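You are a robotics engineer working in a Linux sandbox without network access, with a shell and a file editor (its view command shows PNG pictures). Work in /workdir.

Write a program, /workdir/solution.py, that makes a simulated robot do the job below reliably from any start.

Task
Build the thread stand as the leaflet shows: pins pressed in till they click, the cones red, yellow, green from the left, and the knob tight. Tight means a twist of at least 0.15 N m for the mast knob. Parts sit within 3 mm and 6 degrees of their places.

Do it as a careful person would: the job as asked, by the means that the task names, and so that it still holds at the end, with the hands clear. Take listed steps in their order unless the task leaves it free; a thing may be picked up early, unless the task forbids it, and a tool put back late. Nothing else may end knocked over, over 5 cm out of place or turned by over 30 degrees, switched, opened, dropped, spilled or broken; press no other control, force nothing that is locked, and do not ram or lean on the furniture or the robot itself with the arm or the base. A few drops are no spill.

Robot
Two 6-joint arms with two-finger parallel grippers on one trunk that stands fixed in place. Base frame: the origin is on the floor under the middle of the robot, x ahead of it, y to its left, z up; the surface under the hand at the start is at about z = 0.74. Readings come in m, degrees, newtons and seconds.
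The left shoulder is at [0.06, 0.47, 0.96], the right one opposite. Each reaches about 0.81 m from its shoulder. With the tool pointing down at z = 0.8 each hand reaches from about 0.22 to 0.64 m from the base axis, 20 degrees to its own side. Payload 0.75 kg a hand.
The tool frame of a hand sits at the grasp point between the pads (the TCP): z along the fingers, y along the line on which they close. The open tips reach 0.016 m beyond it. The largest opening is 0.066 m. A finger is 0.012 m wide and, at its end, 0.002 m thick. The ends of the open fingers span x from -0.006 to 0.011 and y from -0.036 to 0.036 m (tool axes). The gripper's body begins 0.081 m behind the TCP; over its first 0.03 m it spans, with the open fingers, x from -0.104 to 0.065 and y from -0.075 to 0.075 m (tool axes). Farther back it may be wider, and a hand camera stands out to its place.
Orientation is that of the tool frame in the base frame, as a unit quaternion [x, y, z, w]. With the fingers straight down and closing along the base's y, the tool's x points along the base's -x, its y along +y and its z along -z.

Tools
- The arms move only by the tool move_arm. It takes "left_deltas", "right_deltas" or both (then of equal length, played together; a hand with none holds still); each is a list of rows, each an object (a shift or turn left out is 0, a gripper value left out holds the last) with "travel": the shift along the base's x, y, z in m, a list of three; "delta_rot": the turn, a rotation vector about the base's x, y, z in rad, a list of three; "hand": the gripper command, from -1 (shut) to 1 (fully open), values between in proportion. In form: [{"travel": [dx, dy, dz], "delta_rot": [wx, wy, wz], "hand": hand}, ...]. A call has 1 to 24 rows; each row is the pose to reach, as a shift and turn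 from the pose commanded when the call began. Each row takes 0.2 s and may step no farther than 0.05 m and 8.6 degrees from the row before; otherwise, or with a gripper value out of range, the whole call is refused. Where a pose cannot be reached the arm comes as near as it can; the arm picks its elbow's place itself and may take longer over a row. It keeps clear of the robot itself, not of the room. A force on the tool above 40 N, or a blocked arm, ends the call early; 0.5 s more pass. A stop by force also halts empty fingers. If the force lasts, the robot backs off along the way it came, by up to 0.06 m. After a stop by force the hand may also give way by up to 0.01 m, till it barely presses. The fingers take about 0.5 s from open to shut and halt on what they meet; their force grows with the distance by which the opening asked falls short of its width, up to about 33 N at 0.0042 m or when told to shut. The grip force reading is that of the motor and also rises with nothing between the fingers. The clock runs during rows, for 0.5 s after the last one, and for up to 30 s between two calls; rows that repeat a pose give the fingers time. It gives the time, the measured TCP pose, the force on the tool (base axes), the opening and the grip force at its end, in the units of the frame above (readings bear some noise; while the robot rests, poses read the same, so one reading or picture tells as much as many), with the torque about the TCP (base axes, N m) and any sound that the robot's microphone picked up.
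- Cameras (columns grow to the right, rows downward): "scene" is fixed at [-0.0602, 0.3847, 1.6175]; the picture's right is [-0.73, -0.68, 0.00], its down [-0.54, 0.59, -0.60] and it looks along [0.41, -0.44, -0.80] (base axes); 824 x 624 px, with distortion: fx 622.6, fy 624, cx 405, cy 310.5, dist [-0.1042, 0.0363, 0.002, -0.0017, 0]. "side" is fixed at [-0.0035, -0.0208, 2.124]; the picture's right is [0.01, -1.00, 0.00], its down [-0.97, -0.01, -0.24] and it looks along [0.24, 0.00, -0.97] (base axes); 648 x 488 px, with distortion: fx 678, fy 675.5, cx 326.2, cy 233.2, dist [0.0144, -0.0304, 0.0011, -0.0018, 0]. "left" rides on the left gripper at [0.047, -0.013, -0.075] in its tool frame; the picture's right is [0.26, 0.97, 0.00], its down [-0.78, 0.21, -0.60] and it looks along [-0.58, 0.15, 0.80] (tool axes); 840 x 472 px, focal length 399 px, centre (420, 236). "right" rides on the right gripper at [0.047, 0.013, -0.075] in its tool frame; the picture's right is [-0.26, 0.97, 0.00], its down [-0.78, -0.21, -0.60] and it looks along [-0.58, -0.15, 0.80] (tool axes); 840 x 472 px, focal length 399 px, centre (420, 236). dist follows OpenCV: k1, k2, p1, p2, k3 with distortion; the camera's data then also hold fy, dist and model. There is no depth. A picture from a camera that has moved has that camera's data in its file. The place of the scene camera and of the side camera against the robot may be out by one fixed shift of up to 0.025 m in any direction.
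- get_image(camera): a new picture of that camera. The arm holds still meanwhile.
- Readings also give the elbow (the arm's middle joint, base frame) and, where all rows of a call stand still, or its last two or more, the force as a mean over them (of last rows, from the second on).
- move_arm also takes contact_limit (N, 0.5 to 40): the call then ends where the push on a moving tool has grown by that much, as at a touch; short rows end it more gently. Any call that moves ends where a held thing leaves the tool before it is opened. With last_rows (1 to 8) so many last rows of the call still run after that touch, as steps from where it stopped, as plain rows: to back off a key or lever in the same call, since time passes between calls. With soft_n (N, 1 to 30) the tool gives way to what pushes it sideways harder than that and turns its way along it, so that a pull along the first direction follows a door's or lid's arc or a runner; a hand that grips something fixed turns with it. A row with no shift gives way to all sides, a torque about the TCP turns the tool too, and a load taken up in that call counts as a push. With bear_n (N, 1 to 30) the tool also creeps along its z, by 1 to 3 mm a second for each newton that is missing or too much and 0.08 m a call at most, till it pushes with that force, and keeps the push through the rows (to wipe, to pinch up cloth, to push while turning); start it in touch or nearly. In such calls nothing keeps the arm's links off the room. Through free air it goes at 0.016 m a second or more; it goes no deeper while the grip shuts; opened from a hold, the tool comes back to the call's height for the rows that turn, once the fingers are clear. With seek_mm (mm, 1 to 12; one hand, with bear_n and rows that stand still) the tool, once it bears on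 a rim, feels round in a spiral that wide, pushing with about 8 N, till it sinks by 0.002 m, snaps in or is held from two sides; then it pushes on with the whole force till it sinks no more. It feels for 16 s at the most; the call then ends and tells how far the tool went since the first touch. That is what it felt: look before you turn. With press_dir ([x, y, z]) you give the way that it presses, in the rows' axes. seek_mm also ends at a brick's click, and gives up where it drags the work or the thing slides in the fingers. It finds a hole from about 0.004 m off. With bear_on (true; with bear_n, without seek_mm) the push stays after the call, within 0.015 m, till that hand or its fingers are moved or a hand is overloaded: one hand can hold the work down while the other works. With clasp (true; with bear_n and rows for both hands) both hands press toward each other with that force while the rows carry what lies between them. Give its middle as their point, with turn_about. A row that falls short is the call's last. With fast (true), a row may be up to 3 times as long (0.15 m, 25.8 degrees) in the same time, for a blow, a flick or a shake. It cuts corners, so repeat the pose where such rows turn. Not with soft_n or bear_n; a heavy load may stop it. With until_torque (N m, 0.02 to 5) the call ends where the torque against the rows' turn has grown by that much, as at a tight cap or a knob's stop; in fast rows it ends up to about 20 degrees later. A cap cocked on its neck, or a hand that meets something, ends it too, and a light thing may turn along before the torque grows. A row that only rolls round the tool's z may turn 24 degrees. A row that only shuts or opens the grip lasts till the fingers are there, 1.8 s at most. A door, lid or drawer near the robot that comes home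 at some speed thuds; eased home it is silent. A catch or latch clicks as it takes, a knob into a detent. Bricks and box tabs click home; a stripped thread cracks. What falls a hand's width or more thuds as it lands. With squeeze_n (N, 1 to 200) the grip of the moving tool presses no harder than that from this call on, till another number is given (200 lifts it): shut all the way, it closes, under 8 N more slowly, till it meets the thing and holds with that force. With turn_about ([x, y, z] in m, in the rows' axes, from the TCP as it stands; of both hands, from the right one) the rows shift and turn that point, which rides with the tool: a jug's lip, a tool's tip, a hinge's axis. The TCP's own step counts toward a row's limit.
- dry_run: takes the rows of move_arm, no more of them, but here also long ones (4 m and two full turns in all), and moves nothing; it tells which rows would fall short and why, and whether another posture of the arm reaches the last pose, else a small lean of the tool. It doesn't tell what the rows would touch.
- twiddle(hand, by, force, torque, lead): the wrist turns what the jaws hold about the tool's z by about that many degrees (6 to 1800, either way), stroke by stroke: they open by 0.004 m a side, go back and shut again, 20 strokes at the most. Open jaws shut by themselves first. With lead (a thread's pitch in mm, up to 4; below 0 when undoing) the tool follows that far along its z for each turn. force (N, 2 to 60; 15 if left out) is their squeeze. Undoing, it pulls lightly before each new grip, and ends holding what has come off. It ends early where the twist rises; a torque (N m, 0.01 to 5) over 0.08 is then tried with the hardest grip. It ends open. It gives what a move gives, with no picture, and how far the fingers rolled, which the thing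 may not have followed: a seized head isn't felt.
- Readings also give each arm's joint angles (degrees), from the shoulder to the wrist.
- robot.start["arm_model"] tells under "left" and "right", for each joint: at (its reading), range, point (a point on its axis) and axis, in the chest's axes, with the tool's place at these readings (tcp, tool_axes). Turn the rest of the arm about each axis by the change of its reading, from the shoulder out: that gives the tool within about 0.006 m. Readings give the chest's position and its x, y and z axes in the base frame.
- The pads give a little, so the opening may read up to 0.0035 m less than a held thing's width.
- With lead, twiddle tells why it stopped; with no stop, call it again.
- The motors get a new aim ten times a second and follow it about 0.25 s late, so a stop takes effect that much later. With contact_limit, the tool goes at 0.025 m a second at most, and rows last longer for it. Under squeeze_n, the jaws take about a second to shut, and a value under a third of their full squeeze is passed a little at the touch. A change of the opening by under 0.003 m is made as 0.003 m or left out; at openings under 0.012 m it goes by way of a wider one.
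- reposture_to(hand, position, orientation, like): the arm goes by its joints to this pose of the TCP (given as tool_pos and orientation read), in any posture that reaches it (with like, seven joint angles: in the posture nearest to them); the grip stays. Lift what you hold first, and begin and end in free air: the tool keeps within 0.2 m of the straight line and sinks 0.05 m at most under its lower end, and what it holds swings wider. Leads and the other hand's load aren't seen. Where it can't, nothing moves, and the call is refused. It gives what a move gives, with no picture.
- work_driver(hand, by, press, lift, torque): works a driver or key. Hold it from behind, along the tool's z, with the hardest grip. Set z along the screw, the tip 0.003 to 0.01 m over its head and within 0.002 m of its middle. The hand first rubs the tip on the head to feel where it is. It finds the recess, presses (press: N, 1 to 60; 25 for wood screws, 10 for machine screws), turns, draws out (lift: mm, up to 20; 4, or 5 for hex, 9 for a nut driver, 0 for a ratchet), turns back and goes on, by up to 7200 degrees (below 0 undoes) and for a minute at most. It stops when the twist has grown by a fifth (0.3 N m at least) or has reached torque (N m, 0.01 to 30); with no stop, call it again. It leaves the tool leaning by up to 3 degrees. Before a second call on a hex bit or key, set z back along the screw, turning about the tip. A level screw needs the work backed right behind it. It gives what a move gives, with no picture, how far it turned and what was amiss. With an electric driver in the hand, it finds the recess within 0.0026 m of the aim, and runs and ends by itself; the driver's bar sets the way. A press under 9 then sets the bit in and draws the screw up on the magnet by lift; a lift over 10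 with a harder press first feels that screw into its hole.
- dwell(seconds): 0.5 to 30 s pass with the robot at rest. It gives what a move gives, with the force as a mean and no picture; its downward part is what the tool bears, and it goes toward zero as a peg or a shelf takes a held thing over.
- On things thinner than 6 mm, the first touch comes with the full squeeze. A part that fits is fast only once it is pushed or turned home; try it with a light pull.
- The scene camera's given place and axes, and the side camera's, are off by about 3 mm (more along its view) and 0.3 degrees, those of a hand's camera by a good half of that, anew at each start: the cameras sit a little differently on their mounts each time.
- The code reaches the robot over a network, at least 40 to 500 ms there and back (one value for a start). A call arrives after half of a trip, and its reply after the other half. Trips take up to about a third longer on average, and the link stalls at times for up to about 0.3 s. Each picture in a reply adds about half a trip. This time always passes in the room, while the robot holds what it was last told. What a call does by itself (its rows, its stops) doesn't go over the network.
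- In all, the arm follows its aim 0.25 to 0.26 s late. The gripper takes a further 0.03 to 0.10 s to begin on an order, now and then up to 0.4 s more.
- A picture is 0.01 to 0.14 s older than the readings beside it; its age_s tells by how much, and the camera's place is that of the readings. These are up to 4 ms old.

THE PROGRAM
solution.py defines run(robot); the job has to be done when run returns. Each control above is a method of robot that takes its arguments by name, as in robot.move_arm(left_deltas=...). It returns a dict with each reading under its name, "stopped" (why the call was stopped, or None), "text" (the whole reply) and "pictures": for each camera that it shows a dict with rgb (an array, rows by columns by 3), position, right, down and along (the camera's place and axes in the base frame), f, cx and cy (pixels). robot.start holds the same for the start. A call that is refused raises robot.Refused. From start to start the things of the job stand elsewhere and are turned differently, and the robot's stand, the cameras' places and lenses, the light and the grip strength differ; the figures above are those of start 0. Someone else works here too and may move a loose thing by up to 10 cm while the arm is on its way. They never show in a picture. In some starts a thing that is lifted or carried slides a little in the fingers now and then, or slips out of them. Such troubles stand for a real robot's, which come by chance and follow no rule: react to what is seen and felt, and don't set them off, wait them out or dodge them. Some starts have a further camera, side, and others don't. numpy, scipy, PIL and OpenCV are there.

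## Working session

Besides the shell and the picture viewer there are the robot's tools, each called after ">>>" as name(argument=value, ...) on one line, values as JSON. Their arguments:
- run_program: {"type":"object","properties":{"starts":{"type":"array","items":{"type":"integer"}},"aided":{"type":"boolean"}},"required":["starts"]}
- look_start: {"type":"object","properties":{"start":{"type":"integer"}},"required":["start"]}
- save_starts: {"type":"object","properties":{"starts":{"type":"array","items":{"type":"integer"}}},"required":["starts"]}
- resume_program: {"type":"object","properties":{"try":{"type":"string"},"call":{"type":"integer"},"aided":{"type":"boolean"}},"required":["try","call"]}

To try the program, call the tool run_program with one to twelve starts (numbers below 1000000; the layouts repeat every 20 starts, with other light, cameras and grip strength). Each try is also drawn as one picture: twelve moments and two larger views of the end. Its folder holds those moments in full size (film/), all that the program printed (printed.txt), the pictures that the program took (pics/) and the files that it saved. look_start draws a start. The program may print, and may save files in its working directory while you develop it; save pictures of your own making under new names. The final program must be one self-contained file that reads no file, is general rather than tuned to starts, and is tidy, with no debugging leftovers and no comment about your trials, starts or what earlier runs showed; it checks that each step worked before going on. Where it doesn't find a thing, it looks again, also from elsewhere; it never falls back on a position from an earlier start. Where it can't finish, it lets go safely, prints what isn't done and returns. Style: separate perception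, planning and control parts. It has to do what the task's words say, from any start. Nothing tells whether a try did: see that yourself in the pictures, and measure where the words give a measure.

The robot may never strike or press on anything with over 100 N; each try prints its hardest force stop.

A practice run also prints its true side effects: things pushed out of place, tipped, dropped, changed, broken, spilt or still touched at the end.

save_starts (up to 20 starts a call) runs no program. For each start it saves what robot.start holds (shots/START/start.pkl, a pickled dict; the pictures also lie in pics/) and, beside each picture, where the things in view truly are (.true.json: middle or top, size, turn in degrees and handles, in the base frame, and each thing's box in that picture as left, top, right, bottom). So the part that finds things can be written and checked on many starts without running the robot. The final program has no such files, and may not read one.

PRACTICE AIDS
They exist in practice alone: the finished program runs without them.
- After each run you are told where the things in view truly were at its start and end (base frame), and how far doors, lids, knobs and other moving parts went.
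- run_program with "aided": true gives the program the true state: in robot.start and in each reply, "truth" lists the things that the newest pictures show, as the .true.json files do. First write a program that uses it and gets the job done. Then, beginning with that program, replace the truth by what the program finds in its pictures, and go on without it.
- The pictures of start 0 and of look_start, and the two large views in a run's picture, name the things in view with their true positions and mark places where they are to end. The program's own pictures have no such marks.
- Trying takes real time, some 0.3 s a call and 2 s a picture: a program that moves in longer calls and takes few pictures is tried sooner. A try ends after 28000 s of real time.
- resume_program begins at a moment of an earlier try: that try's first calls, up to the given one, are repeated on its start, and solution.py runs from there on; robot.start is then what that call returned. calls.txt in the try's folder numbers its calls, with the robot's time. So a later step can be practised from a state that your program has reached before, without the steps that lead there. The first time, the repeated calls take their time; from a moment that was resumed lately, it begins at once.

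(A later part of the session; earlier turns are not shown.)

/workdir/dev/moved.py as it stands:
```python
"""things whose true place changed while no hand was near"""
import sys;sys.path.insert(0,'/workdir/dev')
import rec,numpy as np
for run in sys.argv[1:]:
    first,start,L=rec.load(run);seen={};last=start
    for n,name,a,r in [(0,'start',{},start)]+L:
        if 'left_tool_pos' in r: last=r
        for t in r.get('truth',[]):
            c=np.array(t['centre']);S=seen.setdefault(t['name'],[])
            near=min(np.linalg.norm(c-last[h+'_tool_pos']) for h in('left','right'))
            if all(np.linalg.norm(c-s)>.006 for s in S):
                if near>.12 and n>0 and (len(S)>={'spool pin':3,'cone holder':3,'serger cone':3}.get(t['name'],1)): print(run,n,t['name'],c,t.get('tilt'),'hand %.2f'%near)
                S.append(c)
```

>>> run_program(starts=[3,4,5,6,13,14], aided=true)

```text
start 3: the program ran to its end; ended at 1756 s after 936 calls; force stops 0; side effects: none; picture: runs/035_start3/film.png
truly, at the start (base frame, m): cone holder middle [0.345, -0.17, 0.764], turned -90.0 degrees; serger cone middle [0.397, 0.246, 0.801], turned 19.0 degrees; cone holder middle [0.36, -0.229, 0.764], turned -54.0 degrees; serger cone middle [0.45, 0.33, 0.801], turned 109.0 degrees; cone holder middle [0.341, -0.337, 0.764], turned 165.0 degrees; serger cone middle [0.29, 0.25, 0.801], turned -90.0 degrees; square mast middle [0.43, -0.238, 0.766], turned 0.0 degrees; thread guide middle [0.509, -0.235, 0.763], turned 90.0 degrees; spool pin middle [0.27, -0.17, 0.795], turned -90.0 degrees; spool pin middle [0.27, -0.23, 0.795], turned -90.0 degrees; spool pin middle [0.27, -0.29, 0.795], turned -90.0 degrees; mast knob middle [0.305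, 0.327, 0.757], turned 95.0 degrees; stand base middle [0.372, 0.03, 0.772], turned -90.0 degrees; cone stand board middle [0.38, 0.03, 0.751], turned -90.0 degrees; thread stand leaflet middle [0.625, 0.032, 0.883], turned -90.0 degrees
truly, at the end (base frame, m): cone holder middle [0.352, 0.031, 0.78], turned -27.0 degrees; serger cone middle [0.352, 0.115, 0.817], turned 4.0 degrees; cone holder middle [0.352, 0.115, 0.78], turned -46.0 degrees; serger cone middle [0.352, 0.033, 0.817], turned 65.0 degrees; cone holder middle [0.352, -0.054, 0.78], turned -164.0 degrees; serger cone middle [0.353, -0.053, 0.817], turned -44.0 degrees; square mast middle [0.415, 0.03, 0.868], turned -3.0 degrees; thread guide middle [0.386, 0.029, 0.954], turned -87.0 degrees; spool pin middle [0.352, 0.115, 0.798], turned -30.0 degrees; spool pin middle [0.352, 0.03, 0.798], turned -78.0 degrees; spool pin middle [0.352, -0.055, 0.799], turned -74.0 degrees; mast knob middle [0.415, 0.03, 0.967], turned -64.0 degrees; orange t-shirt middle [0.371, 0.576, 0.777], its own corners (two of the hem, then the upper outer ends) [[0.375, 0.497, 0.746], [0.367, 0.569, 0.746], [0.469, 0.625, 0.746], [0.294, 0.521, 0.746]], the middle of its top edge [0.394, 0.66, 0.75], 20% lying open; dryer basket middle [0.38, 0.573, 0.785], turned 0.0 degrees
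The thread stand is built.

start 4: the program ran to its end; ended at 1668 s after 942 calls; force stops 0; side effects: none; picture: runs/035_start4/film.png
truly, at the start (base frame, m): cone holder middle [0.317, -0.068, 0.764], turned 83.0 degrees; serger cone middle [0.437, 0.358, 0.801], turned -32.0 degrees; cone holder middle [0.395, -0.19, 0.764], turned -90.0 degrees; serger cone middle [0.544, 0.388, 0.801], turned 28.0 degrees; cone holder middle [0.374, -0.28, 0.764], turned 124.0 degrees; serger cone middle [0.34, 0.3, 0.801], turned -90.0 degrees; square mast middle [0.48, -0.188, 0.766], turned -2.0 degrees; thread guide middle [0.559, -0.185, 0.763], turned 90.0 degrees; spool pin middle [0.32, -0.12, 0.795], turned -90.0 degrees; spool pin middle [0.32, -0.18, 0.795], turned -90.0 degrees; spool pin middle [0.32, -0.24, 0.795], turned -90.0 degrees; mast knob middle [0.33, 0.39, 0.757], turned -90.0 degrees; stand base middle [0.422, 0.08, 0.772], turned -90.0 degrees; cone stand board middle [0.43, 0.08, 0.751], turned -90.0 degrees; thread stand leaflet middle [0.675, 0.08, 0.883], turned -90.0 degrees
truly, at the end (base frame, m): cone holder middle [0.403, 0.164, 0.78], turned 88.0 degrees; serger cone middle [0.404, 0.164, 0.817], turned -64.0 degrees; cone holder middle [0.402, -0.004, 0.78], turned -48.0 degrees; serger cone middle [0.403, 0.08, 0.817], turned -2.0 degrees; cone holder middle [0.403, 0.08, 0.78], turned 135.0 degrees; serger cone middle [0.403, -0.004, 0.817], turned -61.0 degrees; square mast middle [0.465, 0.08, 0.868], turned 91.0 degrees; thread guide middle [0.436, 0.08, 0.954], turned -90.0 degrees; spool pin middle [0.402, 0.165, 0.798], turned -123.0 degrees; spool pin middle [0.402, 0.08, 0.798], turned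 -17.0 degrees; spool pin middle [0.402, -0.005, 0.798], turned -46.0 degrees; mast knob middle [0.465, 0.08, 0.967], turned 112.0 degrees; orange t-shirt middle [0.421, 0.626, 0.777], its own corners (two of the hem, then the upper outer ends) [[0.425, 0.547, 0.746], [0.417, 0.619, 0.746], [0.519, 0.675, 0.746], [0.344, 0.571, 0.746]], the middle of its top edge [0.444, 0.71, 0.75], 20% lying open; dryer basket middle [0.43, 0.623, 0.785], turned 0.0 degrees
The thread stand is built.

start 5: the program ran to its end; ended at 1940 s after 1140 calls; force stops 6, the hardest at 40 N; side effects: cs guide is still touched; cs knob is still touched; picture: runs/035_start5/film.png
truly, at the start (base frame, m): cone holder middle [0.341, -0.147, 0.764], turned 38.0 degrees; serger cone middle [0.381, 0.229, 0.801], turned -113.0 degrees; cone holder middle [0.387, -0.254, 0.764], turned -177.0 degrees; serger cone middle [0.484, 0.272, 0.801], turned -139.0 degrees; cone holder middle [0.345, -0.31, 0.764], turned -90.0 degrees; serger cone middle [0.266, 0.223, 0.801], turned 42.0 degrees; square mast middle [0.43, -0.238, 0.766], turned 4.0 degrees; thread guide middle [0.509, -0.235, 0.763], turned 90.0 degrees; spool pin middle [0.27, -0.17, 0.795], turned -90.0 degrees; spool pin middle [0.27, -0.23, 0.795], turned -90.0 degrees; spool pin middle [0.27, -0.29, 0.795], turned -90.0 degrees; mast knob middle [0.352, 0.328, 0.757], turned 153.0 degrees; stand base middle [0.372, 0.03, 0.772], turned -90.0 degrees; cone stand board middle [0.38, 0.03, 0.751], turned -90.0 degrees; thread stand leaflet middle [0.625, 0.03, 0.883], turned -90.0 degrees
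truly, at the end (base frame, m): cone holder middle [0.352, 0.03, 0.78], turned 11.0 degrees; serger cone middle [0.352, 0.116, 0.817], turned -127.0 degrees; cone holder middle [0.352, -0.055, 0.78], turned -123.0 degrees; serger cone middle [0.351, 0.032, 0.817], turned -169.0 degrees; cone holder middle [0.352, 0.114, 0.78], turned -42.0 degrees; serger cone middle [0.352, -0.055, 0.817], turned -33.0 degrees; square mast middle [0.265, 0.4, 1.001], turned 65.0 degrees; thread guide middle [0.277, 0.38, 1.089], turned -25.0 degrees; spool pin middle [0.352, 0.115, 0.798], turned -153.0 degrees; spool pin middle [0.352, 0.03, 0.798], turned -130.0 degrees; spool pin middle [0.352, -0.055, 0.798], turned -76.0 degrees; mast knob middle [0.291, 0.407, 1.096], turned 70.0 degrees; orange t-shirt middle [0.371, 0.576, 0.777], its own corners (two of the hem, then the upper outer ends) [[0.375, 0.497, 0.746], [0.367, 0.569, 0.746], [0.469, 0.625, 0.746], [0.294, 0.521, 0.746]], the middle of its top edge [0.394, 0.66, 0.75], 20% lying open; dryer basket middle [0.38, 0.573, 0.785], turned 0.0 degrees
Setback: the left arm has no way to its goal
Setback: the left arm stopped in row 2 (left hand): the force on the tool passed its limit at 40 N (the readings are from after the stop); the commanded pose is now the measured one
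Setback: the left arm stopped in row 2 (left hand): the force on the tool passed its limit at 40 N (the readings are from after the stop); the commanded pose is now the measured one
Setback: the fingers have lost the knob
Setback: the left arm stopped in row 2 (left hand): the force on the tool passed its limit at 40 N (the readings are from after the stop); the commanded pose is now the measured one
Setback: the left arm stopped in row 2 (left hand): the force on the tool passed its limit at 40 N (the readings are from after the stop); the commanded pose is now the measured one
Setback: the left arm stopped in row 2 (left hand): the force on the tool passed its limit at 40 N (the readings are from after the stop); the commanded pose is now the measured one
Setback: the left arm stopped in row 2 (left hand): the force on the tool passed its limit at 40 N (the readings are from after the stop); the commanded pose is now the measured one
Not finished, as the knob could not be fitted. Not fitted: knob.

start 6: the program ran to its end; ended at 1163 s after 654 calls; force stops 0; side effects: cs holder1 is still touched; picture: runs/035_start6/film.png
truly, at the start (base frame, m): cone holder middle [0.422, -0.105, 0.764], turned 93.0 degrees; serger cone middle [0.418, 0.356, 0.801], turned 77.0 degrees; cone holder middle [0.429, -0.186, 0.764], turned 99.0 degrees; serger cone middle [0.582, 0.382, 0.801], turned 145.0 degrees; cone holder middle [0.356, -0.29, 0.764], turned 113.0 degrees; serger cone middle [0.391, 0.281, 0.801], turned 88.0 degrees; square mast middle [0.48, -0.188, 0.766], turned -2.0 degrees; thread guide middle [0.559, -0.185, 0.763], turned 90.0 degrees; spool pin middle [0.32, -0.12, 0.795], turned -90.0 degrees; spool pin middle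 [0.32, -0.18, 0.795], turned -90.0 degrees; spool pin middle [0.32, -0.24, 0.795], turned -90.0 degrees; mast knob middle [0.33, 0.39, 0.757], turned -90.0 degrees; stand base middle [0.422, 0.08, 0.772], turned -90.0 degrees; cone stand board middle [0.43, 0.08, 0.751], turned -90.0 degrees; thread stand leaflet middle [0.675, 0.08, 0.883], turned -90.0 degrees
truly, at the end (base frame, m): cone holder middle [0.403, 0.164, 0.78], turned 139.0 degrees; serger cone middle [0.418, 0.356, 0.801], turned 77.0 degrees; cone holder middle [0.284, 0.402, 1.096], turned -175.0 degrees; serger cone middle [0.582, 0.382, 0.801], turned 145.0 degrees; cone holder middle [0.356, -0.29, 0.764], turned 113.0 degrees; serger cone middle [0.391, 0.281, 0.801], turned 88.0 degrees; square mast middle [0.48, -0.188, 0.766], turned -32.0 degrees; thread guide middle [0.559, -0.185, 0.763], turned 90.0 degrees; spool pin middle [0.402, 0.165, 0.798], turned -34.0 degrees; spool pin middle [0.405, 0.077, 0.798], turned -130.0 degrees; spool pin middle [0.402, -0.005, 0.797], turned -45.0 degrees; mast knob middle [0.33, 0.39, 0.757], turned -90.0 degrees; orange t-shirt middle [0.421, 0.626, 0.777], its own corners (two of the hem, then the upper outer ends) [[0.425, 0.547, 0.746], [0.417, 0.619, 0.746], [0.519, 0.675, 0.746], [0.344, 0.571, 0.746]], the middle of its top edge [0.444, 0.71, 0.75], 20% lying open; dryer basket middle [0.43, 0.623, 0.785], turned 0.0 degrees
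Setback: the holder does not go on
Setback: the holder does not go on
Setback: the left arm has no way to its goal
Setback: the left arm has no way to its goal
Setback: the left arm has no way to its goal
Setback: the left arm has no way to its goal
Setback: the left arm has no way to its goal
Setback: the left arm has no way to its goal
Not finished, as the holder could not be fitted. Not fitted: red cone, yellow cone, green cone, thread guide, mast, holder, holder, knob.

start 13: the program ran to its end; ended at 1641 s after 995 calls; force stops 0; side effects: none; picture: runs/035_start13/film.png
truly, at the start (base frame, m): cone holder middle [0.395, -0.22, 0.764], turned -90.0 degrees; serger cone middle [0.425, 0.178, 0.801], turned -90.0 degrees; cone holder middle [0.395, -0.29, 0.764], turned -90.0 degrees; serger cone middle [0.52, 0.29, 0.801], turned -90.0 degrees; cone holder middle [0.395, -0.36, 0.764], turned -90.0 degrees; serger cone middle [0.34, 0.2, 0.801], turned -90.0 degrees; square mast middle [0.48, -0.288, 0.766], turned 0.0 degrees; thread guide middle [0.559, -0.285, 0.763], turned 90.0 degrees; spool pin middle [0.32, -0.22, 0.795], turned -90.0 degrees; spool pin middle [0.32, -0.28, 0.795], turned -90.0 degrees; spool pin middle [0.32, -0.34, 0.795], turned -90.0 degrees; mast knob middle [0.332, 0.309, 0.757], turned 120.0 degrees; stand base middle [0.422, -0.02, 0.772], turned -90.0 degrees; cone stand board middle [0.43, -0.02, 0.751], turned -90.0 degrees; thread stand leaflet middle [0.675, -0.02, 0.883], turned -90.0 degrees
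truly, at the end (base frame, m): cone holder middle [0.402, -0.019, 0.78], turned 44.0 degrees; serger cone middle [0.402, 0.066, 0.817], turned -90.0 degrees; cone holder middle [0.403, 0.066, 0.78], turned 13.0 degrees; serger cone middle [0.401, -0.018, 0.817], turned -136.0 degrees; cone holder middle [0.402, -0.105, 0.78], turned -46.0 degrees; serger cone middle [0.402, -0.106, 0.817], turned -121.0 degrees; square mast middle [0.465, -0.02, 0.868], turned 88.0 degrees; thread guide middle [0.436, -0.021, 0.954], turned -88.0 degrees; spool pin middle [0.402, 0.065, 0.798], turned -134.0 degrees; spool pin middle [0.402, -0.02, 0.798], turned -123.0 degrees; spool pin middle [0.402, -0.105, 0.798], turned -79.0 degrees; mast knob middle [0.465, -0.02, 0.967], turned -11.0 degrees; orange t-shirt middle [0.421, 0.526, 0.777], its own corners (two of the hem, then the upper outer ends) [[0.425, 0.447, 0.746], [0.417, 0.519, 0.746], [0.519, 0.575, 0.746], [0.344, 0.471, 0.746]], the middle of its top edge [0.444, 0.61, 0.75], 20% lying open; dryer basket middle [0.43, 0.523, 0.785], turned 0.0 degrees
Setback: the left arm stopped in row 6 (left hand): the held thing left the tool; the commanded pose is now the measured one
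The thread stand is built.

start 14: the program ran to its end; ended at 1694 s after 1007 calls; force stops 0; side effects: none; picture: runs/035_start14/film.png
truly, at the start (base frame, m): cone holder middle [0.345, -0.12, 0.764], turned -90.0 degrees; serger cone middle [0.409, 0.277, 0.801], turned 149.0 degrees; cone holder middle [0.329, -0.174, 0.764], turned -179.0 degrees; serger cone middle [0.543, 0.386, 0.801], turned 42.0 degrees; cone holder middle [0.373, -0.262, 0.764], turned -111.0 degrees; serger cone middle [0.29, 0.3, 0.801], turned -90.0 degrees; square mast middle [0.43, -0.188, 0.766], turned 1.0 degrees; thread guide middle [0.509, -0.185, 0.763], turned 90.0 degrees; spool pin middle [0.27, -0.12, 0.795], turned -90.0 degrees; spool pin middle [0.27, -0.18, 0.795], turned -90.0 degrees; spool pin middle [0.27, -0.24, 0.795], turned -90.0 degrees; mast knob middle [0.385, 0.39, 0.757], turned -18.0 degrees; stand base middle [0.372, 0.08, 0.772], turned -90.0 degrees; cone stand board middle [0.38, 0.08, 0.751], turned -90.0 degrees; thread stand leaflet middle [0.625, 0.08, 0.883], turned -90.0 degrees
truly, at the end (base frame, m): cone holder middle [0.352, 0.166, 0.78], turned -86.0 degrees; serger cone middle [0.351, 0.165, 0.817], turned 135.0 degrees; cone holder middle [0.352, 0.08, 0.78], turned -121.0 degrees; serger cone middle [0.352, 0.081, 0.817], turned -22.0 degrees; serger cone middle [0.352, -0.005, 0.817], turned -152.0 degrees; square mast middle [0.415, 0.08, 0.868], turned 90.0 degrees; thread guide middle [0.386, 0.081, 0.954], turned -91.0 degrees; spool pin middle [0.352, 0.165, 0.798], turned -13.0 degrees; spool pin middle [0.352, 0.08, 0.798], turned -135.0 degrees; spool pin middle [0.352, -0.005,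 0.797], turned -76.0 degrees; mast knob middle [0.415, 0.08, 0.967], turned -166.0 degrees; orange t-shirt middle [0.371, 0.626, 0.777], its own corners (two of the hem, then the upper outer ends) [[0.375, 0.547, 0.746], [0.367, 0.619, 0.746], [0.469, 0.675, 0.746], [0.294, 0.571, 0.746]], the middle of its top edge [0.394, 0.71, 0.75], 20% lying open; dryer basket middle [0.38, 0.623, 0.785], turned 0.0 degrees
Setback: the holder is not where it should be
Setback: the left arm stopped in row 7 (left hand): the held thing left the tool; the commanded pose is now the measured one
Setback: the left arm has no way to its goal
The thread stand is built.
```

```bash
cd /workdir; tail -3 /tmp/mem.txt; sort -k4 -n /tmp/mem.txt | tail -1; python dev/moved.py runs/035_start* | head -20; sed -n '/^STEP 10/,$p' runs/035_start5/dbg.txt | cut -c1-190 | head -120
```

```text
07:33:43 Mem: 3984 456 3570 13 162 3528 0.02 3
07:35:43 Mem: 3984 459 3567 13 163 3525 0.02 3
07:37:43 Mem: 3984 311 3713 13 166 3673 0.07 2
06:39:42 Mem: 3984 1321 2307 13 583 2663 1.14 13
runs/035_start13 544 serger cone [0.506 0.29  0.801] 0 hand 0.16
STEP 10 thread guide 741 1129.2
  fetch thread guide right 1.3 0.92 [ 48.76  38.36  53.18  13.43  72.73 139.76]
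   sight thread guide 0.81 116 [ 0.07 -0.24  0.02 -0.01  0.01  0.06] [0] s042
   width 0.0229 hold err [ 0.49 -0.45  0.12 -0.44  0.65 -0.1 ]
   sight thread guide 0.71 372 [ 0.39  0.54  1.   -0.19 -0.29  0.04] [0, 0, 0] s043
   sight mast 0.81 137 [ 0.29 -0.18 -0.04 -0.03 -0.22 -1.27] [0, 0, 0] s044
    peck [0. 0. 0.] [ 0.42  0.01 26.22] 2.8
      lower 0.0 [-0.49  0.24 23.85] 0.0 ([0.385, 0.031, 0.977], 1, -91.0)
      lower 0.0 [ 0.36 -0.06 23.64] 1.9 ([0.386, 0.031, 0.977], 1, -91.0)
      lower 0.7 [ 0.65  0.27 21.96] 2.5 ([0.386, 0.031, 0.975], 1, -91.0)
      lower 0.0 [ 0.57  0.21 22.05] 2.7 ([0.386, 0.031, 0.976], 1, -91.0)
      lower 0.8 [ 0.29 -0.35 17.76] 3.7 ([0.386, 0.03, 0.971], 1, -91.0)
      lower 0.0 [ 0.32 -0.3  16.62] 2.2 ([0.386, 0.031, 0.97], 1, -91.0)
      lower 0.0 [-0.07 -0.89 13.63] 2.1 ([0.386, 0.03, 0.967], 1, -91.0)
      lower 0.0 [-0.11 -0.27 11.46] 1.6 ([0.386, 0.031, 0.965], 1, -92.0)
      lower 0.0 [-0.59  0.37 10.78] 3.9 ([0.385, 0.031, 0.964], 1, -92.0)
      lower 0.5 [-0.62  0.4   9.25] 2.9 ([0.385, 0.031, 0.963], 1, -91.0)
      lower 0.0 [0.35 0.4  9.75] 3.2 ([0.386, 0.031, 0.963], 1, -91.0)
      lower 1.0 [0.02 0.26 5.95] 2.0 ([0.386, 0.031, 0.96], 1, -91.0)
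      lower 0.0 [ 0.12 -0.38  3.15] 2.0 ([0.386, 0.03, 0.956], 1, -91.0)
      lower 0.0 [ 0.41 -0.2   1.64] 3.2 ([0.386, 0.031, 0.955], 1, -91.0)
      lower 0.0 [0.6  0.1  1.63] 3.1 ([0.386, 0.031, 0.955], 1, -91.0)
      lower 0.8 [0.81 0.7  1.63] 3.6 ([0.386, 0.032, 0.955], 1, -92.0)
      lower 1.6 [0.23 0.9  1.58] 1.4 ([0.386, 0.032, 0.955], 1, -92.0)
      lower 2.4 [-0.06  1.07  1.44] 5.1 ([0.386, 0.032, 0.955], 1, -92.0)
      lower 3.2 [-0.32 -0.45  1.38] -1.2 ([0.385, 0.03, 0.955], 1, -92.0)
      lower 4.1 [-0.13 -0.05  1.47] 6.3 ([0.385, 0.031, 0.955], 1, -92.0)
   sight thread guide 0.84 301 [ 0.53  0.18 -1.92 -1.05  0.43  0.1 ] [1, 1] s045
   seated [-0.19  0.43 -0.1  -0.1  -0.27 -0.36]
STEP 11 knob 801 1234.7
  fetch knob left 1.02 0.36 [52.2  32.84 58.48 -2.43 73.01  4.77]
   sight knob 0.64 57 [-0.53  0.2   0.05  0.    0.   -0.  ] [0] s046
   width 0.0282 hold err [ 0.39  2.37  0.32 -0.06  0.28  0.12]
   sight knob 0.59 81 [ 0.17  0.54 -0.09 -0.3  -0.49 -0.  ] [0, 1, 0] s047
   sight mast 0.77 133 [-0.05  0.14 -0.    0.08 -0.07  0.6 ] [0, 1, 0] s048
    peck [0. 0. 0.] [-0.47  0.47 17.  ] 4.1
      lower 0.0 [ 0.27  0.3  14.66] 3.2 ([0.415, 0.03, 0.981], 0, 31.0)
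      lower 0.0 [-0.03  0.51 13.25] 3.4 ([0.415, 0.03, 0.98], 0, 31.0)
      lower 0.0 [-0.24  0.92 11.05] 1.3 ([0.415, 0.03, 0.978], 0, 31.0)
      lower 0.0 [ 0.17  0.29 10.29] 2.2 ([0.415, 0.03, 0.977], 0, 31.0)
      lower 0.7 [0.12 0.26 7.48] 2.2 ([0.415, 0.03, 0.974], 0, 31.0)
      lower 0.0 [0.09 0.09 6.43] 0.9 ([0.415, 0.03, 0.973], 0, 31.0)
      lower 0.0 [ 0.18 -0.09  6.31] 3.9 ([0.415, 0.029, 0.973], 0, 31.0)
      lower 1.0 [ 0.12 -0.35  6.31] 6.1 ([0.415, 0.029, 0.973], 0, 31.0)
      lower 2.2 [ 0.51 -0.76  6.4 ] 4.3 ([0.415, 0.029, 0.973], 0, 31.0)
      lower 3.4 [ 0.08 -0.73  6.36] 3.2 ([0.415, 0.029, 0.973], 0, 31.0)
      lower 4.4 [-0.04 -0.82  6.23] 8.7 ([0.415, 0.029, 0.973], 0, 31.0)
   arc 65.0 -75.0 6.2289452116118245
    stroke 0 6.2 [-0.32, -0.37, 0.12] [ 0.24 -1.55  5.9 ] ([0.415, 0.028, 0.973], 1, -44.0) ([0.386, 0.031, 0.954], 0, -95.0)
    stroke 0 5.8 [-0.27, -0.44, 0.13] [1.01 0.29 5.01] ([0.415, 0.03, 0.972], 0, 175.0) ([0.386, 0.033, 0.955], 0, -95.0)
    stroke 0 5.5 [-0.18, -0.25, 0.1] [0.88 0.16 5.72] ([0.415, 0.029, 0.972], 0, 35.0) ([0.386, 0.032, 0.954], 0, -95.0)
    stroke 0 5.1 [-0.31, -0.43, 0.1] [0.55 0.04 5.34] ([0.415, 0.03, 0.972], 0, -102.0) ([0.386, 0.033, 0.955], 0, -95.0)
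    stroke 0 4.7 [-0.11, -0.4, 0.17] [1.25 0.21 3.71] ([0.416, 0.03, 0.971], 0, 120.0) ([0.387, 0.033, 0.955], 0, -95.0)
    stroke 0 4.3 [0.23, 0.03, 0.02] [1.72 0.08 4.38] ([0.415, 0.029, 0.971], 0, -19.0) ([0.387, 0.031, 0.955], 0, -94.0)
    stroke 0 3.9 [-0.29, -0.48, 0.12] [1.43 0.52 2.44] ([0.416, 0.03, 0.971], 0, -158.0) ([0.387, 0.032, 0.955], 0, -95.0)
    stroke 0 3.5 [-0.31, -0.46, 0.13] [0.58 1.41 1.45] ([0.415, 0.031, 0.97], 0, 63.0) ([0.386, 0.033, 0.955], 0, -94.0)
    stroke 0 3.1 [-0.04, -0.21, 0.14] [ 0.27 -0.3   2.86] ([0.415, 0.03, 0.97], 0, -77.0) ([0.386, 0.032, 0.954], 0, -94.0)
    stroke 0 2.7 [-0.22, -0.39, 0.15] [0.97 0.87 1.46] ([0.416, 0.032, 0.969], 1, 143.0) ([0.387, 0.033, 0.955], 1, -93.0)
    stroke 0 2.3 [-0.27, -0.25, 0.16] [-0.86 -1.19  3.5 ] ([0.414, 0.03, 0.969], 0, 3.0) ([0.385, 0.032, 0.954], 0, -94.0)
    stroke 0 2.0 [-0.23, -0.47, 0.11] [0.56 0.49 0.41] ([0.415, 0.03, 0.969], 0, -138.0) ([0.386, 0.032, 0.955], 0, -94.0)
    stroke 0 1.6 [-0.3, -0.2, 0.13] [ 1.47 -0.01  1.96] ([0.415, 0.028, 0.968], 0, 82.0) ([0.386, 0.03, 0.954], 0, -94.0)
    stroke 0 1.2 [-0.23, -0.32, 0.12] [0.3  0.12 0.97] ([0.414, 0.029, 0.968], 0, -57.0) ([0.385, 0.03, 0.954], 0, -92.0)
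    stroke 0 0.8 [-0.2, -0.41, 0.12] [ 0.18 -0.9   0.81] ([0.415, 0.03, 0.967], 0, 168.0) ([0.386, 0.032, 0.955], 0, -92.0)
    stroke 0 0.4 [-0.18, -0.39, 0.14] [1.32 0.89 0.57] ([0.415, 0.03, 0.967], 0, 33.0) ([0.386, 0.031, 0.954], 0, -92.0)
    stroke 1 0.0 [-0.34, -0.15, -0.08] [-1.67  1.   -0.82] ([0.416, 0.031, 0.967], 0, 21.0) ([0.387, 0.031, 0.955], 0, -91.0)
    stroke 2 -0.4 [0.21, 0.12, 0.03] [0.04 0.21 1.31] ([0.415, 0.03, 0.967], 0, 16.0) ([0.387, 0.031, 0.954], 0, -93.0)
   sight thread guide 0.86 250 [ 0.83 -0.44  0.13  0.06 -0.11 -0.99] [0, 1] s049
  SETBACK the left arm has no way to its goal
  fetch knob left 1.33 0.36 [52.34 32.85 58.45 -2.74 73.07  5.55]
   sight knob 0.65 56 [ 0.97 -0.44  0.05 -0.04  0.03 -0.  ] [1] s050
   width 0.0283 hold err [ 1.29  0.06  0.84 -0.38 -0.27 -0.01]
   sight knob 0.57 72 [ 0.11  0.11  0.08 -0.78  0.84 -0.01] [0, 1, 0] s051
   sight mast 0.66 134 [-0.23  0.45 -0.    0.03 -0.36  0.58] [0, 1, 0] s052
  SETBACK the left arm stopped in row 2 (left hand): the force on the tool passed its limit at 40 N (the readings are from after the stop); the commanded pose is now the measured one
   sight knob 0.57 68 [-0.54  0.74  2.6  -0.16 -0.65  0.  ] [0, 1, 0] s053
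   sight mast 0.63 141 [-0.23 -0.07 -0.   -0.22  0.27  0.06] [0, 1, 0] s054
    peck [0. 0. 0.] [ 0.37 -0.52 29.46] 16.0
      lower 0.0 [ 0.06 -1.34 29.42] 17.4 ([0.413, 0.03, 0.997], 2, 22.0)
  SETBACK the left arm stopped in row 2 (left hand): the force on the tool passed its limit at 40 N (the readings are from after the stop); the commanded pose is now the measured one
   sight knob 0.51 58 [-0.03  0.33  2.59  0.64  0.7  -0.  ] [0, 1, 0] s055
   sight mast 0.67 147 [ 0.67  0.92 -0.01 -0.35  0.55  0.77] [0, 1, 0] s056
    peck [0. 0. 0.] [-0.27  0.62 16.92] 2.7
      lower 0.0 [-0.12  0.47 14.73] 2.4 ([0.417, 0.033, 0.981], 1, 22.0)
      lower 0.0 [ 0.23  0.41 13.51] 1.9 ([0.417, 0.033, 0.98], 1, 22.0)
      lower 0.0 [0.44 0.3  9.53] 2.1 ([0.417, 0.033, 0.976], 1, 22.0)
      lower 0.0 [0.45 0.29 8.71] 1.8 ([0.417, 0.033, 0.975], 1, 22.0)
      lower 0.0 [0.42 0.14 7.12] 2.9 ([0.417, 0.033, 0.973], 1, 22.0)
      lower 0.0 [0.42 0.14 6.62] 2.2 ([0.417, 0.033, 0.973], 1, 22.0)
      lower 0.8 [0.26 0.28 4.29] 1.7 ([0.417, 0.033, 0.971], 1, 22.0)
      lower 0.0 [0.56 0.35 2.23] 1.1 ([0.417, 0.033, 0.969], 1, 22.0)
      lower 0.0 [0.42 0.33 1.7 ] 2.0 ([0.417, 0.033, 0.968], 1, 22.0)
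      lower 0.8 [0.67 0.06 0.59] 5.7 ([0.417, 0.033, 0.967], 1, 22.0)
      lower 0.0 [ 0.82 -0.1   0.48] 7.2 ([0.417, 0.033, 0.967], 1, 22.0)
   arc 65.0 -80.0 0.4800415348470699
    stroke 1 0.5 [0.19, 0.24, -0.07] [ 1.6  -4.52  0.39] ([0.417, 0.031, 0.967], 1, -6.0) ([0.388, 0.03, 0.955], 1, -89.0)
  SETBACK the fingers have lost the knob
  fetch knob left 1.43 0.36 [ 50.31  32.47  59.14   2.15  72.73 -10.76]
   sight knob 0.65 54 [-1.32 -2.61 -0.06  0.05 -0.04  0.  ] [1] s057
   width 0.0286 hold err [-0.7   0.08 -0.46 -0.39 -0.67 -0.01]
   sight knob 0.6 81 [0.13 0.35 0.79 1.56 0.49 0.01] [0, 1, 0] s058
   sight mast 0.73 146 [ 0.31  0.18 -0.    0.56  0.16 -0.51] [0, 1, 0] s059
  SETBACK the left arm stopped in row 2 (left hand): the force on the tool passed its limit at 40 N (the readings are from after the stop); the commanded pose is now the measured one
   sight knob 0.63 79 [ 0.31 -0.23  2.37 -0.43  0.27  0.  ] [0, 1, 0] s060
   sight mast 0.57 138 [ 0.39  0.35 -0.01  0.09  0.69  0.64] [0, 1, 0] s061
  SETBACK the left arm stopped in row 2 (left hand): the force on the tool passed its limit at 40 N (the readings are from after the stop); the commanded pose is now the measured one
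   sight knob 0.64 73 [ 0.04 -0.3   0.63 -0.7  -0.37 -0.  ] [0, 1, 0] s062
   sight mast 0.55 144 [ 0.05  0.27  0.    0.73 -0.97  0.5 ] [0, 1, 0] s063
  SETBACK the left arm stopped in row 2 (left hand): the force on the tool passed its limit at 40 N (the readings are from after the stop); the commanded pose is now the measured one
   sight knob 0.7 85 [ 0.35  0.28 -0.3   3.73  3.44 -0.03] [0, 1, 0] s064
   sight mast 0.39 144 [-0.02  0.04  0.    1.3  -0.44  0.13] [0, 1, 0] s065
    peck [0. 0. 0.] [ 1.55 -1.64 30.39] 23.5
      lower 0.0 [ 1.13 -1.22 30.34] 23.3 ([0.417, 0.028, 0.997], 2, 8.0)
  SETBACK the left arm stopped in row 2 (left hand): the force on the tool passed its limit at 40 N (the readings are from after the stop); the commanded pose is now the measured one
```

```bash
cd /workdir; grep -v "lower\|press " runs/035_start6/dbg.txt | cut -c1-190 | head -90
```

```text
STEP 0 pin 44 92.5
  fetch pin left 1.09 0.77 [ 49.17  24.74 103.83 -28.74  41.76  65.65]
   sight pin 0.6 56 [ 0.09 -0.07 -0.03 -0.17  0.18 -0.  ] [1] s001
   width 0.0105 hold err [ 2.06  0.64  0.59 -0.31  0.31 -0.12]
   sight pin 0.86 134 [-0.49 -0.71 -3.87 -0.5   0.52  0.01] [1, 1, 1] s002
    peck [0. 0. 0.] [ 0.16 -0.48 13.69] 3.5
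   sight pin 0.85 104 [ 0.02  0.25  0.68 -0.71  1.68 -0.  ] [1, 1] s003
   press_home left [41.77 31.92 81.99 -2.32 71.48 -1.74]
   sight pin 0.78 108 [ 0.34 -0.11 -5.82  1.31 -1.34 -0.02] [1, 1] s004
STEP 1 pin 116 224.7
  fetch pin right 0.91 0.77 [57.84 54.   49.08  1.56 54.09 -4.03]
   sight pin 0.79 54 [ 0.07  0.36 -0.22  0.01  0.06 -0.  ] [1] s005
   width 0.0105 hold err [ 0.6   0.45  1.71  0.23  0.34 -0.08]
   sight pin 0.72 133 [ 1.14  1.25  0.58  2.18 -1.01  0.  ] [1, 1, 1] s006
    peck [0. 0. 0.] [-0.63 -0.24 13.75] 1.9
   sight pin 0.79 111 [-0.04  0.14  1.58 -3.2   1.93 -0.  ] [1, 1] s007
   press_home left [48.45 43.46 60.87 -2.29 81.08 -1.65]
   sight pin 0.77 107 [ 0.37 -0.33 -5.66  0.24  2.05 -0.12] [1, 1] s008
STEP 2 pin 197 365.3
  fetch pin right 0.15 0.1 [54.04 47.75 58.64 -0.74 64.85  8.04]
   sight pin 0.67 54 [-0.05  0.19 -0.13 -0.02 -0.07 -0.  ] [1] s009
   width 0.0105 hold err [-0.13  0.12  0.13  0.1  -0.44 -0.56]
   sight pin 0.75 119 [-0.03 -0.06 -0.12  0.45  0.29  0.  ] [1, 1, 0] s010
    peck [0. 0. 0.] [-0.22 -0.03 12.36] 1.4
   sight pin 0.78 117 [-0.04 -0.32  0.89 -2.14  1.83  0.  ] [1, 1] s011
   press_home right [53.57 47.85 52.93  0.67 70.35 -1.76]
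   sight pin 0.76 115 [ 0.05 -0.01 -5.34  2.14 -1.93  0.  ] [1, 1] s012
STEP 3 holder 261 476.2
  relay None right 0.017055579010478914 [-132.  -76.    0.] 0.0
   sight holder 0.74 69 [ 0.05 -0.1  -0.11 -0.1   0.11  1.4 ] [1] s013
   width 0.0357 hold err [-0.13  0.66 -0.6   0.28 -0.1  -0.4 ]
   sight holder 0.75 69 [ 0.51 -0.59 -0.45 -0.1   0.26  0.92] [1] s014
  fetch holder left 0.01 0.0 [42.23 37.23 87.74 -2.51 58.09 -3.81]
   sight holder 0.75 59 [ 0.05 -0.05 -0.13  0.06  0.25 -0.7 ] [1] s015
   width 0.037 hold err [ 0.5  -0.22 -0.04  0.08 -0.    0.04]
   sight holder 0.76 119 [-0.62  0.6   0.23  1.73  0.73  0.17] [1, 1, 1] s016
   sight pin 0.87 106 [-0.14  0.27  0.36 -0.05 -0.48 -0.  ] [1, 1, 1] s017
    peck [0. 0. 0.] [-0.8  -0.45 79.76] 1.6
   sight holder 0.72 97 [ 0.52 -0.43  0.48 -0.01  0.42  0.58] [1, 1] s018
   seated [ 0.52 -0.43  0.48 -0.01  0.42  0.  ]
STEP 4 holder 340 610.5
  relay 2.144534657181484 right 0.02780276981830262 [-132.  -76.    0.] 0.0
   sight holder 0.75 69 [ 0.13 -0.22 -0.11 -0.11  0.08  0.53] [0] s019
   width 0.0355 hold err [ 0.71 -0.15  0.14 -0.    0.01  0.08]
   sight holder 0.75 69 [ 0.21 -0.65 -0.37 -0.62  0.14  0.14] [1] s020
  fetch holder left 0.01 0.0 [46.86 47.66 67.31  3.18 68.19 -2.98]
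   sight holder 0.72 60 [ 0.02 -0.06 -0.17  0.12  0.2  -1.04] [1] s021
   width 0.0365 hold err [ 0.32  0.83  0.32 -0.12 -0.15  0.35]
   sight holder 0.83 116 [-0.31  0.47  0.12  1.09  0.47  0.6 ] [1, 1, 1] s022
   sight pin 0.62 131 [-0.67 -0.58  0.13  0.22 -0.09 -0.01] [1, 1, 1] s023
    peck [0. 0. 0.] [ 5.06  4.15 78.53] 1.9
    peck [-0.44  0.41  0.  ] [ 5.85  3.28 79.84] 1.1
    peck [ 0.07 -0.85  0.  ] [ 6.    4.5  79.56] 0.9
    peck [0.63 0.82 0.  ] [ 5.78  3.93 79.37] 1.0
    peck [-1.18 -0.21  0.  ] [ 6.15  3.07 82.34] 2.8
    peck [ 1.13 -0.72  0.  ] [ 5.6   2.97 80.75] 1.7
    peck [-0.38  1.42  0.  ] [ 5.9   2.83 79.77] 0.5
    peck [-0.73 -1.41  0.  ] [ 6.16  3.32 80.89] 3.1
  SETBACK the holder does not go on
   sight holder 0.79 116 [-0.13  0.05 -0.49  0.01  0.26  0.31] [1, 1, 1] s024
   sight pin 0.6 126 [-0.46 -0.18 -0.07  0.41 -1.18  0.03] [1, 1, 1] s025
    peck [0. 0. 0.] [ 3.98  3.48 79.11] 1.8
    peck [-0.44  0.41  0.  ] [ 3.65  2.84 79.67] 0.2
    peck [ 0.07 -0.85  0.  ] [ 4.3   2.56 80.54] 2.7
    peck [0.63 0.82 0.  ] [ 2.89  3.73 78.52] 0.6
    peck [-1.18 -0.21  0.  ] [ 4.23  4.24 80.24] 1.9
    peck [ 1.13 -0.72  0.  ] [ 2.97  2.79 80.12] 2.1
    peck [-0.38  1.42  0.  ] [ 3.07  4.12 80.11] 2.2
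    peck [-0.73 -1.41  0.  ] [ 4.27  2.38 82.3 ] 3.3
  SETBACK the holder does not go on
   sight holder 0.71 117 [ 1.23 -1.34 -0.1  -9.63 -9.91  1.4 ] [1, 1, 1] s026
   sight pin 0.59 121 [ 0.48 -0.45 -0.07  1.33  0.14 -0.07] [1, 1, 1] s027
  SETBACK the left arm has no way to its goal
   sight holder 0.67 114 [ 1.18 -0.2   0.47 -0.63 -2.36  0.49] [1, 1, 1] s028
   sight pin 0.61 141 [ 0.29  0.12  0.36  1.16  0.28 -0.06] [1, 1, 1] s029
  SETBACK the left arm has no way to its goal
   sight holder 0.75 119 [-0.03  0.29 -0.32  0.33  0.   -0.22] [1, 1, 1] s030
   sight pin 0.7 124 [ 0.17 -0.59  0.82  1.24  0.15 -0.07] [1, 1, 1] s031
  SETBACK the left arm has no way to its goal
   sight holder 0.74 118 [ 0.2  -0.19  0.23 -0.11 -0.1   0.05] [1, 1, 1] s032
   sight pin 0.72 139 [ 0.17  0.38  0.35  1.14  0.21 -0.06] [1, 1, 1] s033
  SETBACK the left arm has no way to its goal
   sight holder 0.66 118 [-0.32 -0.09 -0.47  0.12  0.08 -0.02] [1, 1, 1] s034
   sight pin 0.75 120 [ 0.1   0.31  0.19  0.34  0.1  -0.02] [1, 1, 1] s035
  SETBACK the left arm has no way to its goal
   sight holder 0.68 119 [ 0.21  0.18  0.03 -0.05 -0.08 -0.15] [1, 1, 1] s036
   sight pin 0.68 137 [-0.11  0.09 -0.16  0.27 -0.06 -0.02] [1, 1, 1] s037
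  SETBACK the left arm has no way to its goal
```

```bash
cd /workdir; for s in 13 14; do echo == $s; grep -v "lower\|press " runs/035_start$s/dbg.txt | grep -B5 -A6 SETBACK | cut -c1-190; done
```

```text
== 13
   seated [-0.52  0.9   0.69  0.91 -0.23  0.  ]
STEP 7 cone 530 801.2
  fetch yellow cone left 0.4 0.36 [54.02 45.4  59.63  3.78 59.62 -6.43]
   sight yellow cone 0.87 86 [ 0.42  0.46 -0.07  0.06  0.12  0.  ] [0] s029
   width 0.0422 hold err [ 1.88  1.39  0.35 -0.44 -0.03  0.6 ]
  SETBACK the left arm stopped in row 6 (left hand): the held thing left the tool; the commanded pose is now the measured one
  fetch yellow cone left 0.4 0.36 [54.02 45.4  59.63  3.78 59.62 -6.43]
   sight yellow cone 0.87 86 [-0.41 -0.01 -0.23  0.05  0.07  0.  ] [0] s030
   width 0.0422 hold err [ 2.68  1.5   0.76 -0.37  0.22  0.54]
   sight yellow cone 0.86 179 [ 1.73  0.95 -0.14  0.52 -0.82  0.  ] [1, 1, 1] s031
   sight pin 0.79 64 [ 0.35 -0.03  0.39 -0.71  0.85  0.  ] [1, 1, 1] s032
    peck [0. 0. 0.] [ 0.35  0.51 80.99] 0.2
== 14
   sight holder 0.7 93 [ 0.84 -0.79  1.2   0.87 -0.5  -0.55] [1, 1] s018
   seated [ 0.84 -0.79  1.2   0.87 -0.51 -0.01]
STEP 4 holder 342 532.9
  fetch holder right 0.9 0.77 [62.4  52.45 61.21 -3.12 45.89  5.01]
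   sight holder 0.16 69 [ 0.25  0.33 -0.08  0.03  0.03  0.44] [0] s019
  SETBACK the holder is not where it should be
  fetch holder right 0.88 0.77 [62.4  52.46 61.21 -3.13 45.9   5.02]
   sight holder 0.74 69 [-0.73 -0.13  0.31 -0.02  0.3   0.17] [0] s020
   width 0.0364 hold err [ 0.59 -0.48 -0.26  0.06  0.03 -0.03]
   sight holder 0.75 134 [-0.26  0.29  0.03 -0.21  0.47  0.35] [1, 1, 1] s021
   sight pin 0.8 135 [-0.31  0.12  0.29  0.3  -0.04  0.  ] [1, 1, 1] s022
    peck [0. 0. 0.] [-0.73 -0.41 78.79] 2.3
--
   seated [0.15 1.15 0.75 0.06 0.64 0.01]
STEP 6 cone 501 788.7
  fetch red cone left 0.0 0.0 [46.07 23.51 98.46 -0.9  59.36  1.9 ]
   sight red cone 0.82 85 [ 0.06  0.2  -0.41 -0.08 -0.13 -0.  ] [0] s028
   width 0.0437 hold err [ 0.69 -1.15 -0.44  0.19 -0.18 -0.42]
  SETBACK the left arm stopped in row 7 (left hand): the held thing left the tool; the commanded pose is now the measured one
  fetch red cone left 0.0 0.0 [46.07 23.51 98.46 -0.9  59.35  1.9 ]
   sight red cone 0.82 85 [ 0.05  0.16  0.01 -0.06 -0.08 -0.  ] [0] s029
   width 0.0439 hold err [ 0.11  0.38 -0.67 -0.13 -0.26  0.5 ]
   sight red cone 0.88 166 [-0.37  0.62  0.37  0.41  0.08 -0.  ] [1, 1, 1] s030
   sight pin 0.86 80 [ 0.13 -0.38  0.12  0.36  0.08 -0.  ] [1, 1, 1] s031
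    peck [0. 0. 0.] [ 0.34 -1.19 80.62] 2.1
--
   sight knob 0.63 56 [-0.1   0.26  0.01  0.02 -0.01 -0.  ] [0] s050
   width 0.0273 hold err [-0.05  0.9   0.22 -0.1   0.04  0.45]
   sight knob 0.44 63 [-0.6  -0.07 -0.03  0.03  1.3   0.01] [0, 1, 0] s051
   sight knob 0.46 60 [  1.87  -1.96   1.48  -9.04 -10.9   -0.09] [0, 1, 0] s052
   sight mast 0.8 135 [-0.01  0.08 -0.   -0.42  0.17 -0.36] [0, 1, 0] s053
  SETBACK the left arm has no way to its goal
   sight knob 0.46 62 [-0.85  1.2  -1.93  6.74  6.23  0.38] [0, 1, 0] s054
   sight mast 0.76 128 [-0.08 -0.25  0.   -0.03  0.05 -0.29] [0, 1, 0] s055
    peck [0. 0. 0.] [-0.49 -0.09 16.74] 3.2
   arc 80.0 -80.0 7.100973444778197
    stroke 0 7.1 [-0.51, -0.44, 0.05] [ 0.55 -0.67  6.67] ([0.416, 0.08, 0.973], 0, 124.0) ([0.386, 0.082, 0.955], 0, -94.0)
    stroke 0 6.7 [-0.55, -0.55, 0.03] [2.74 0.69 5.43] ([0.418, 0.082, 0.973], 1, -35.0) ([0.389, 0.083, 0.955], 1, -92.0)
```

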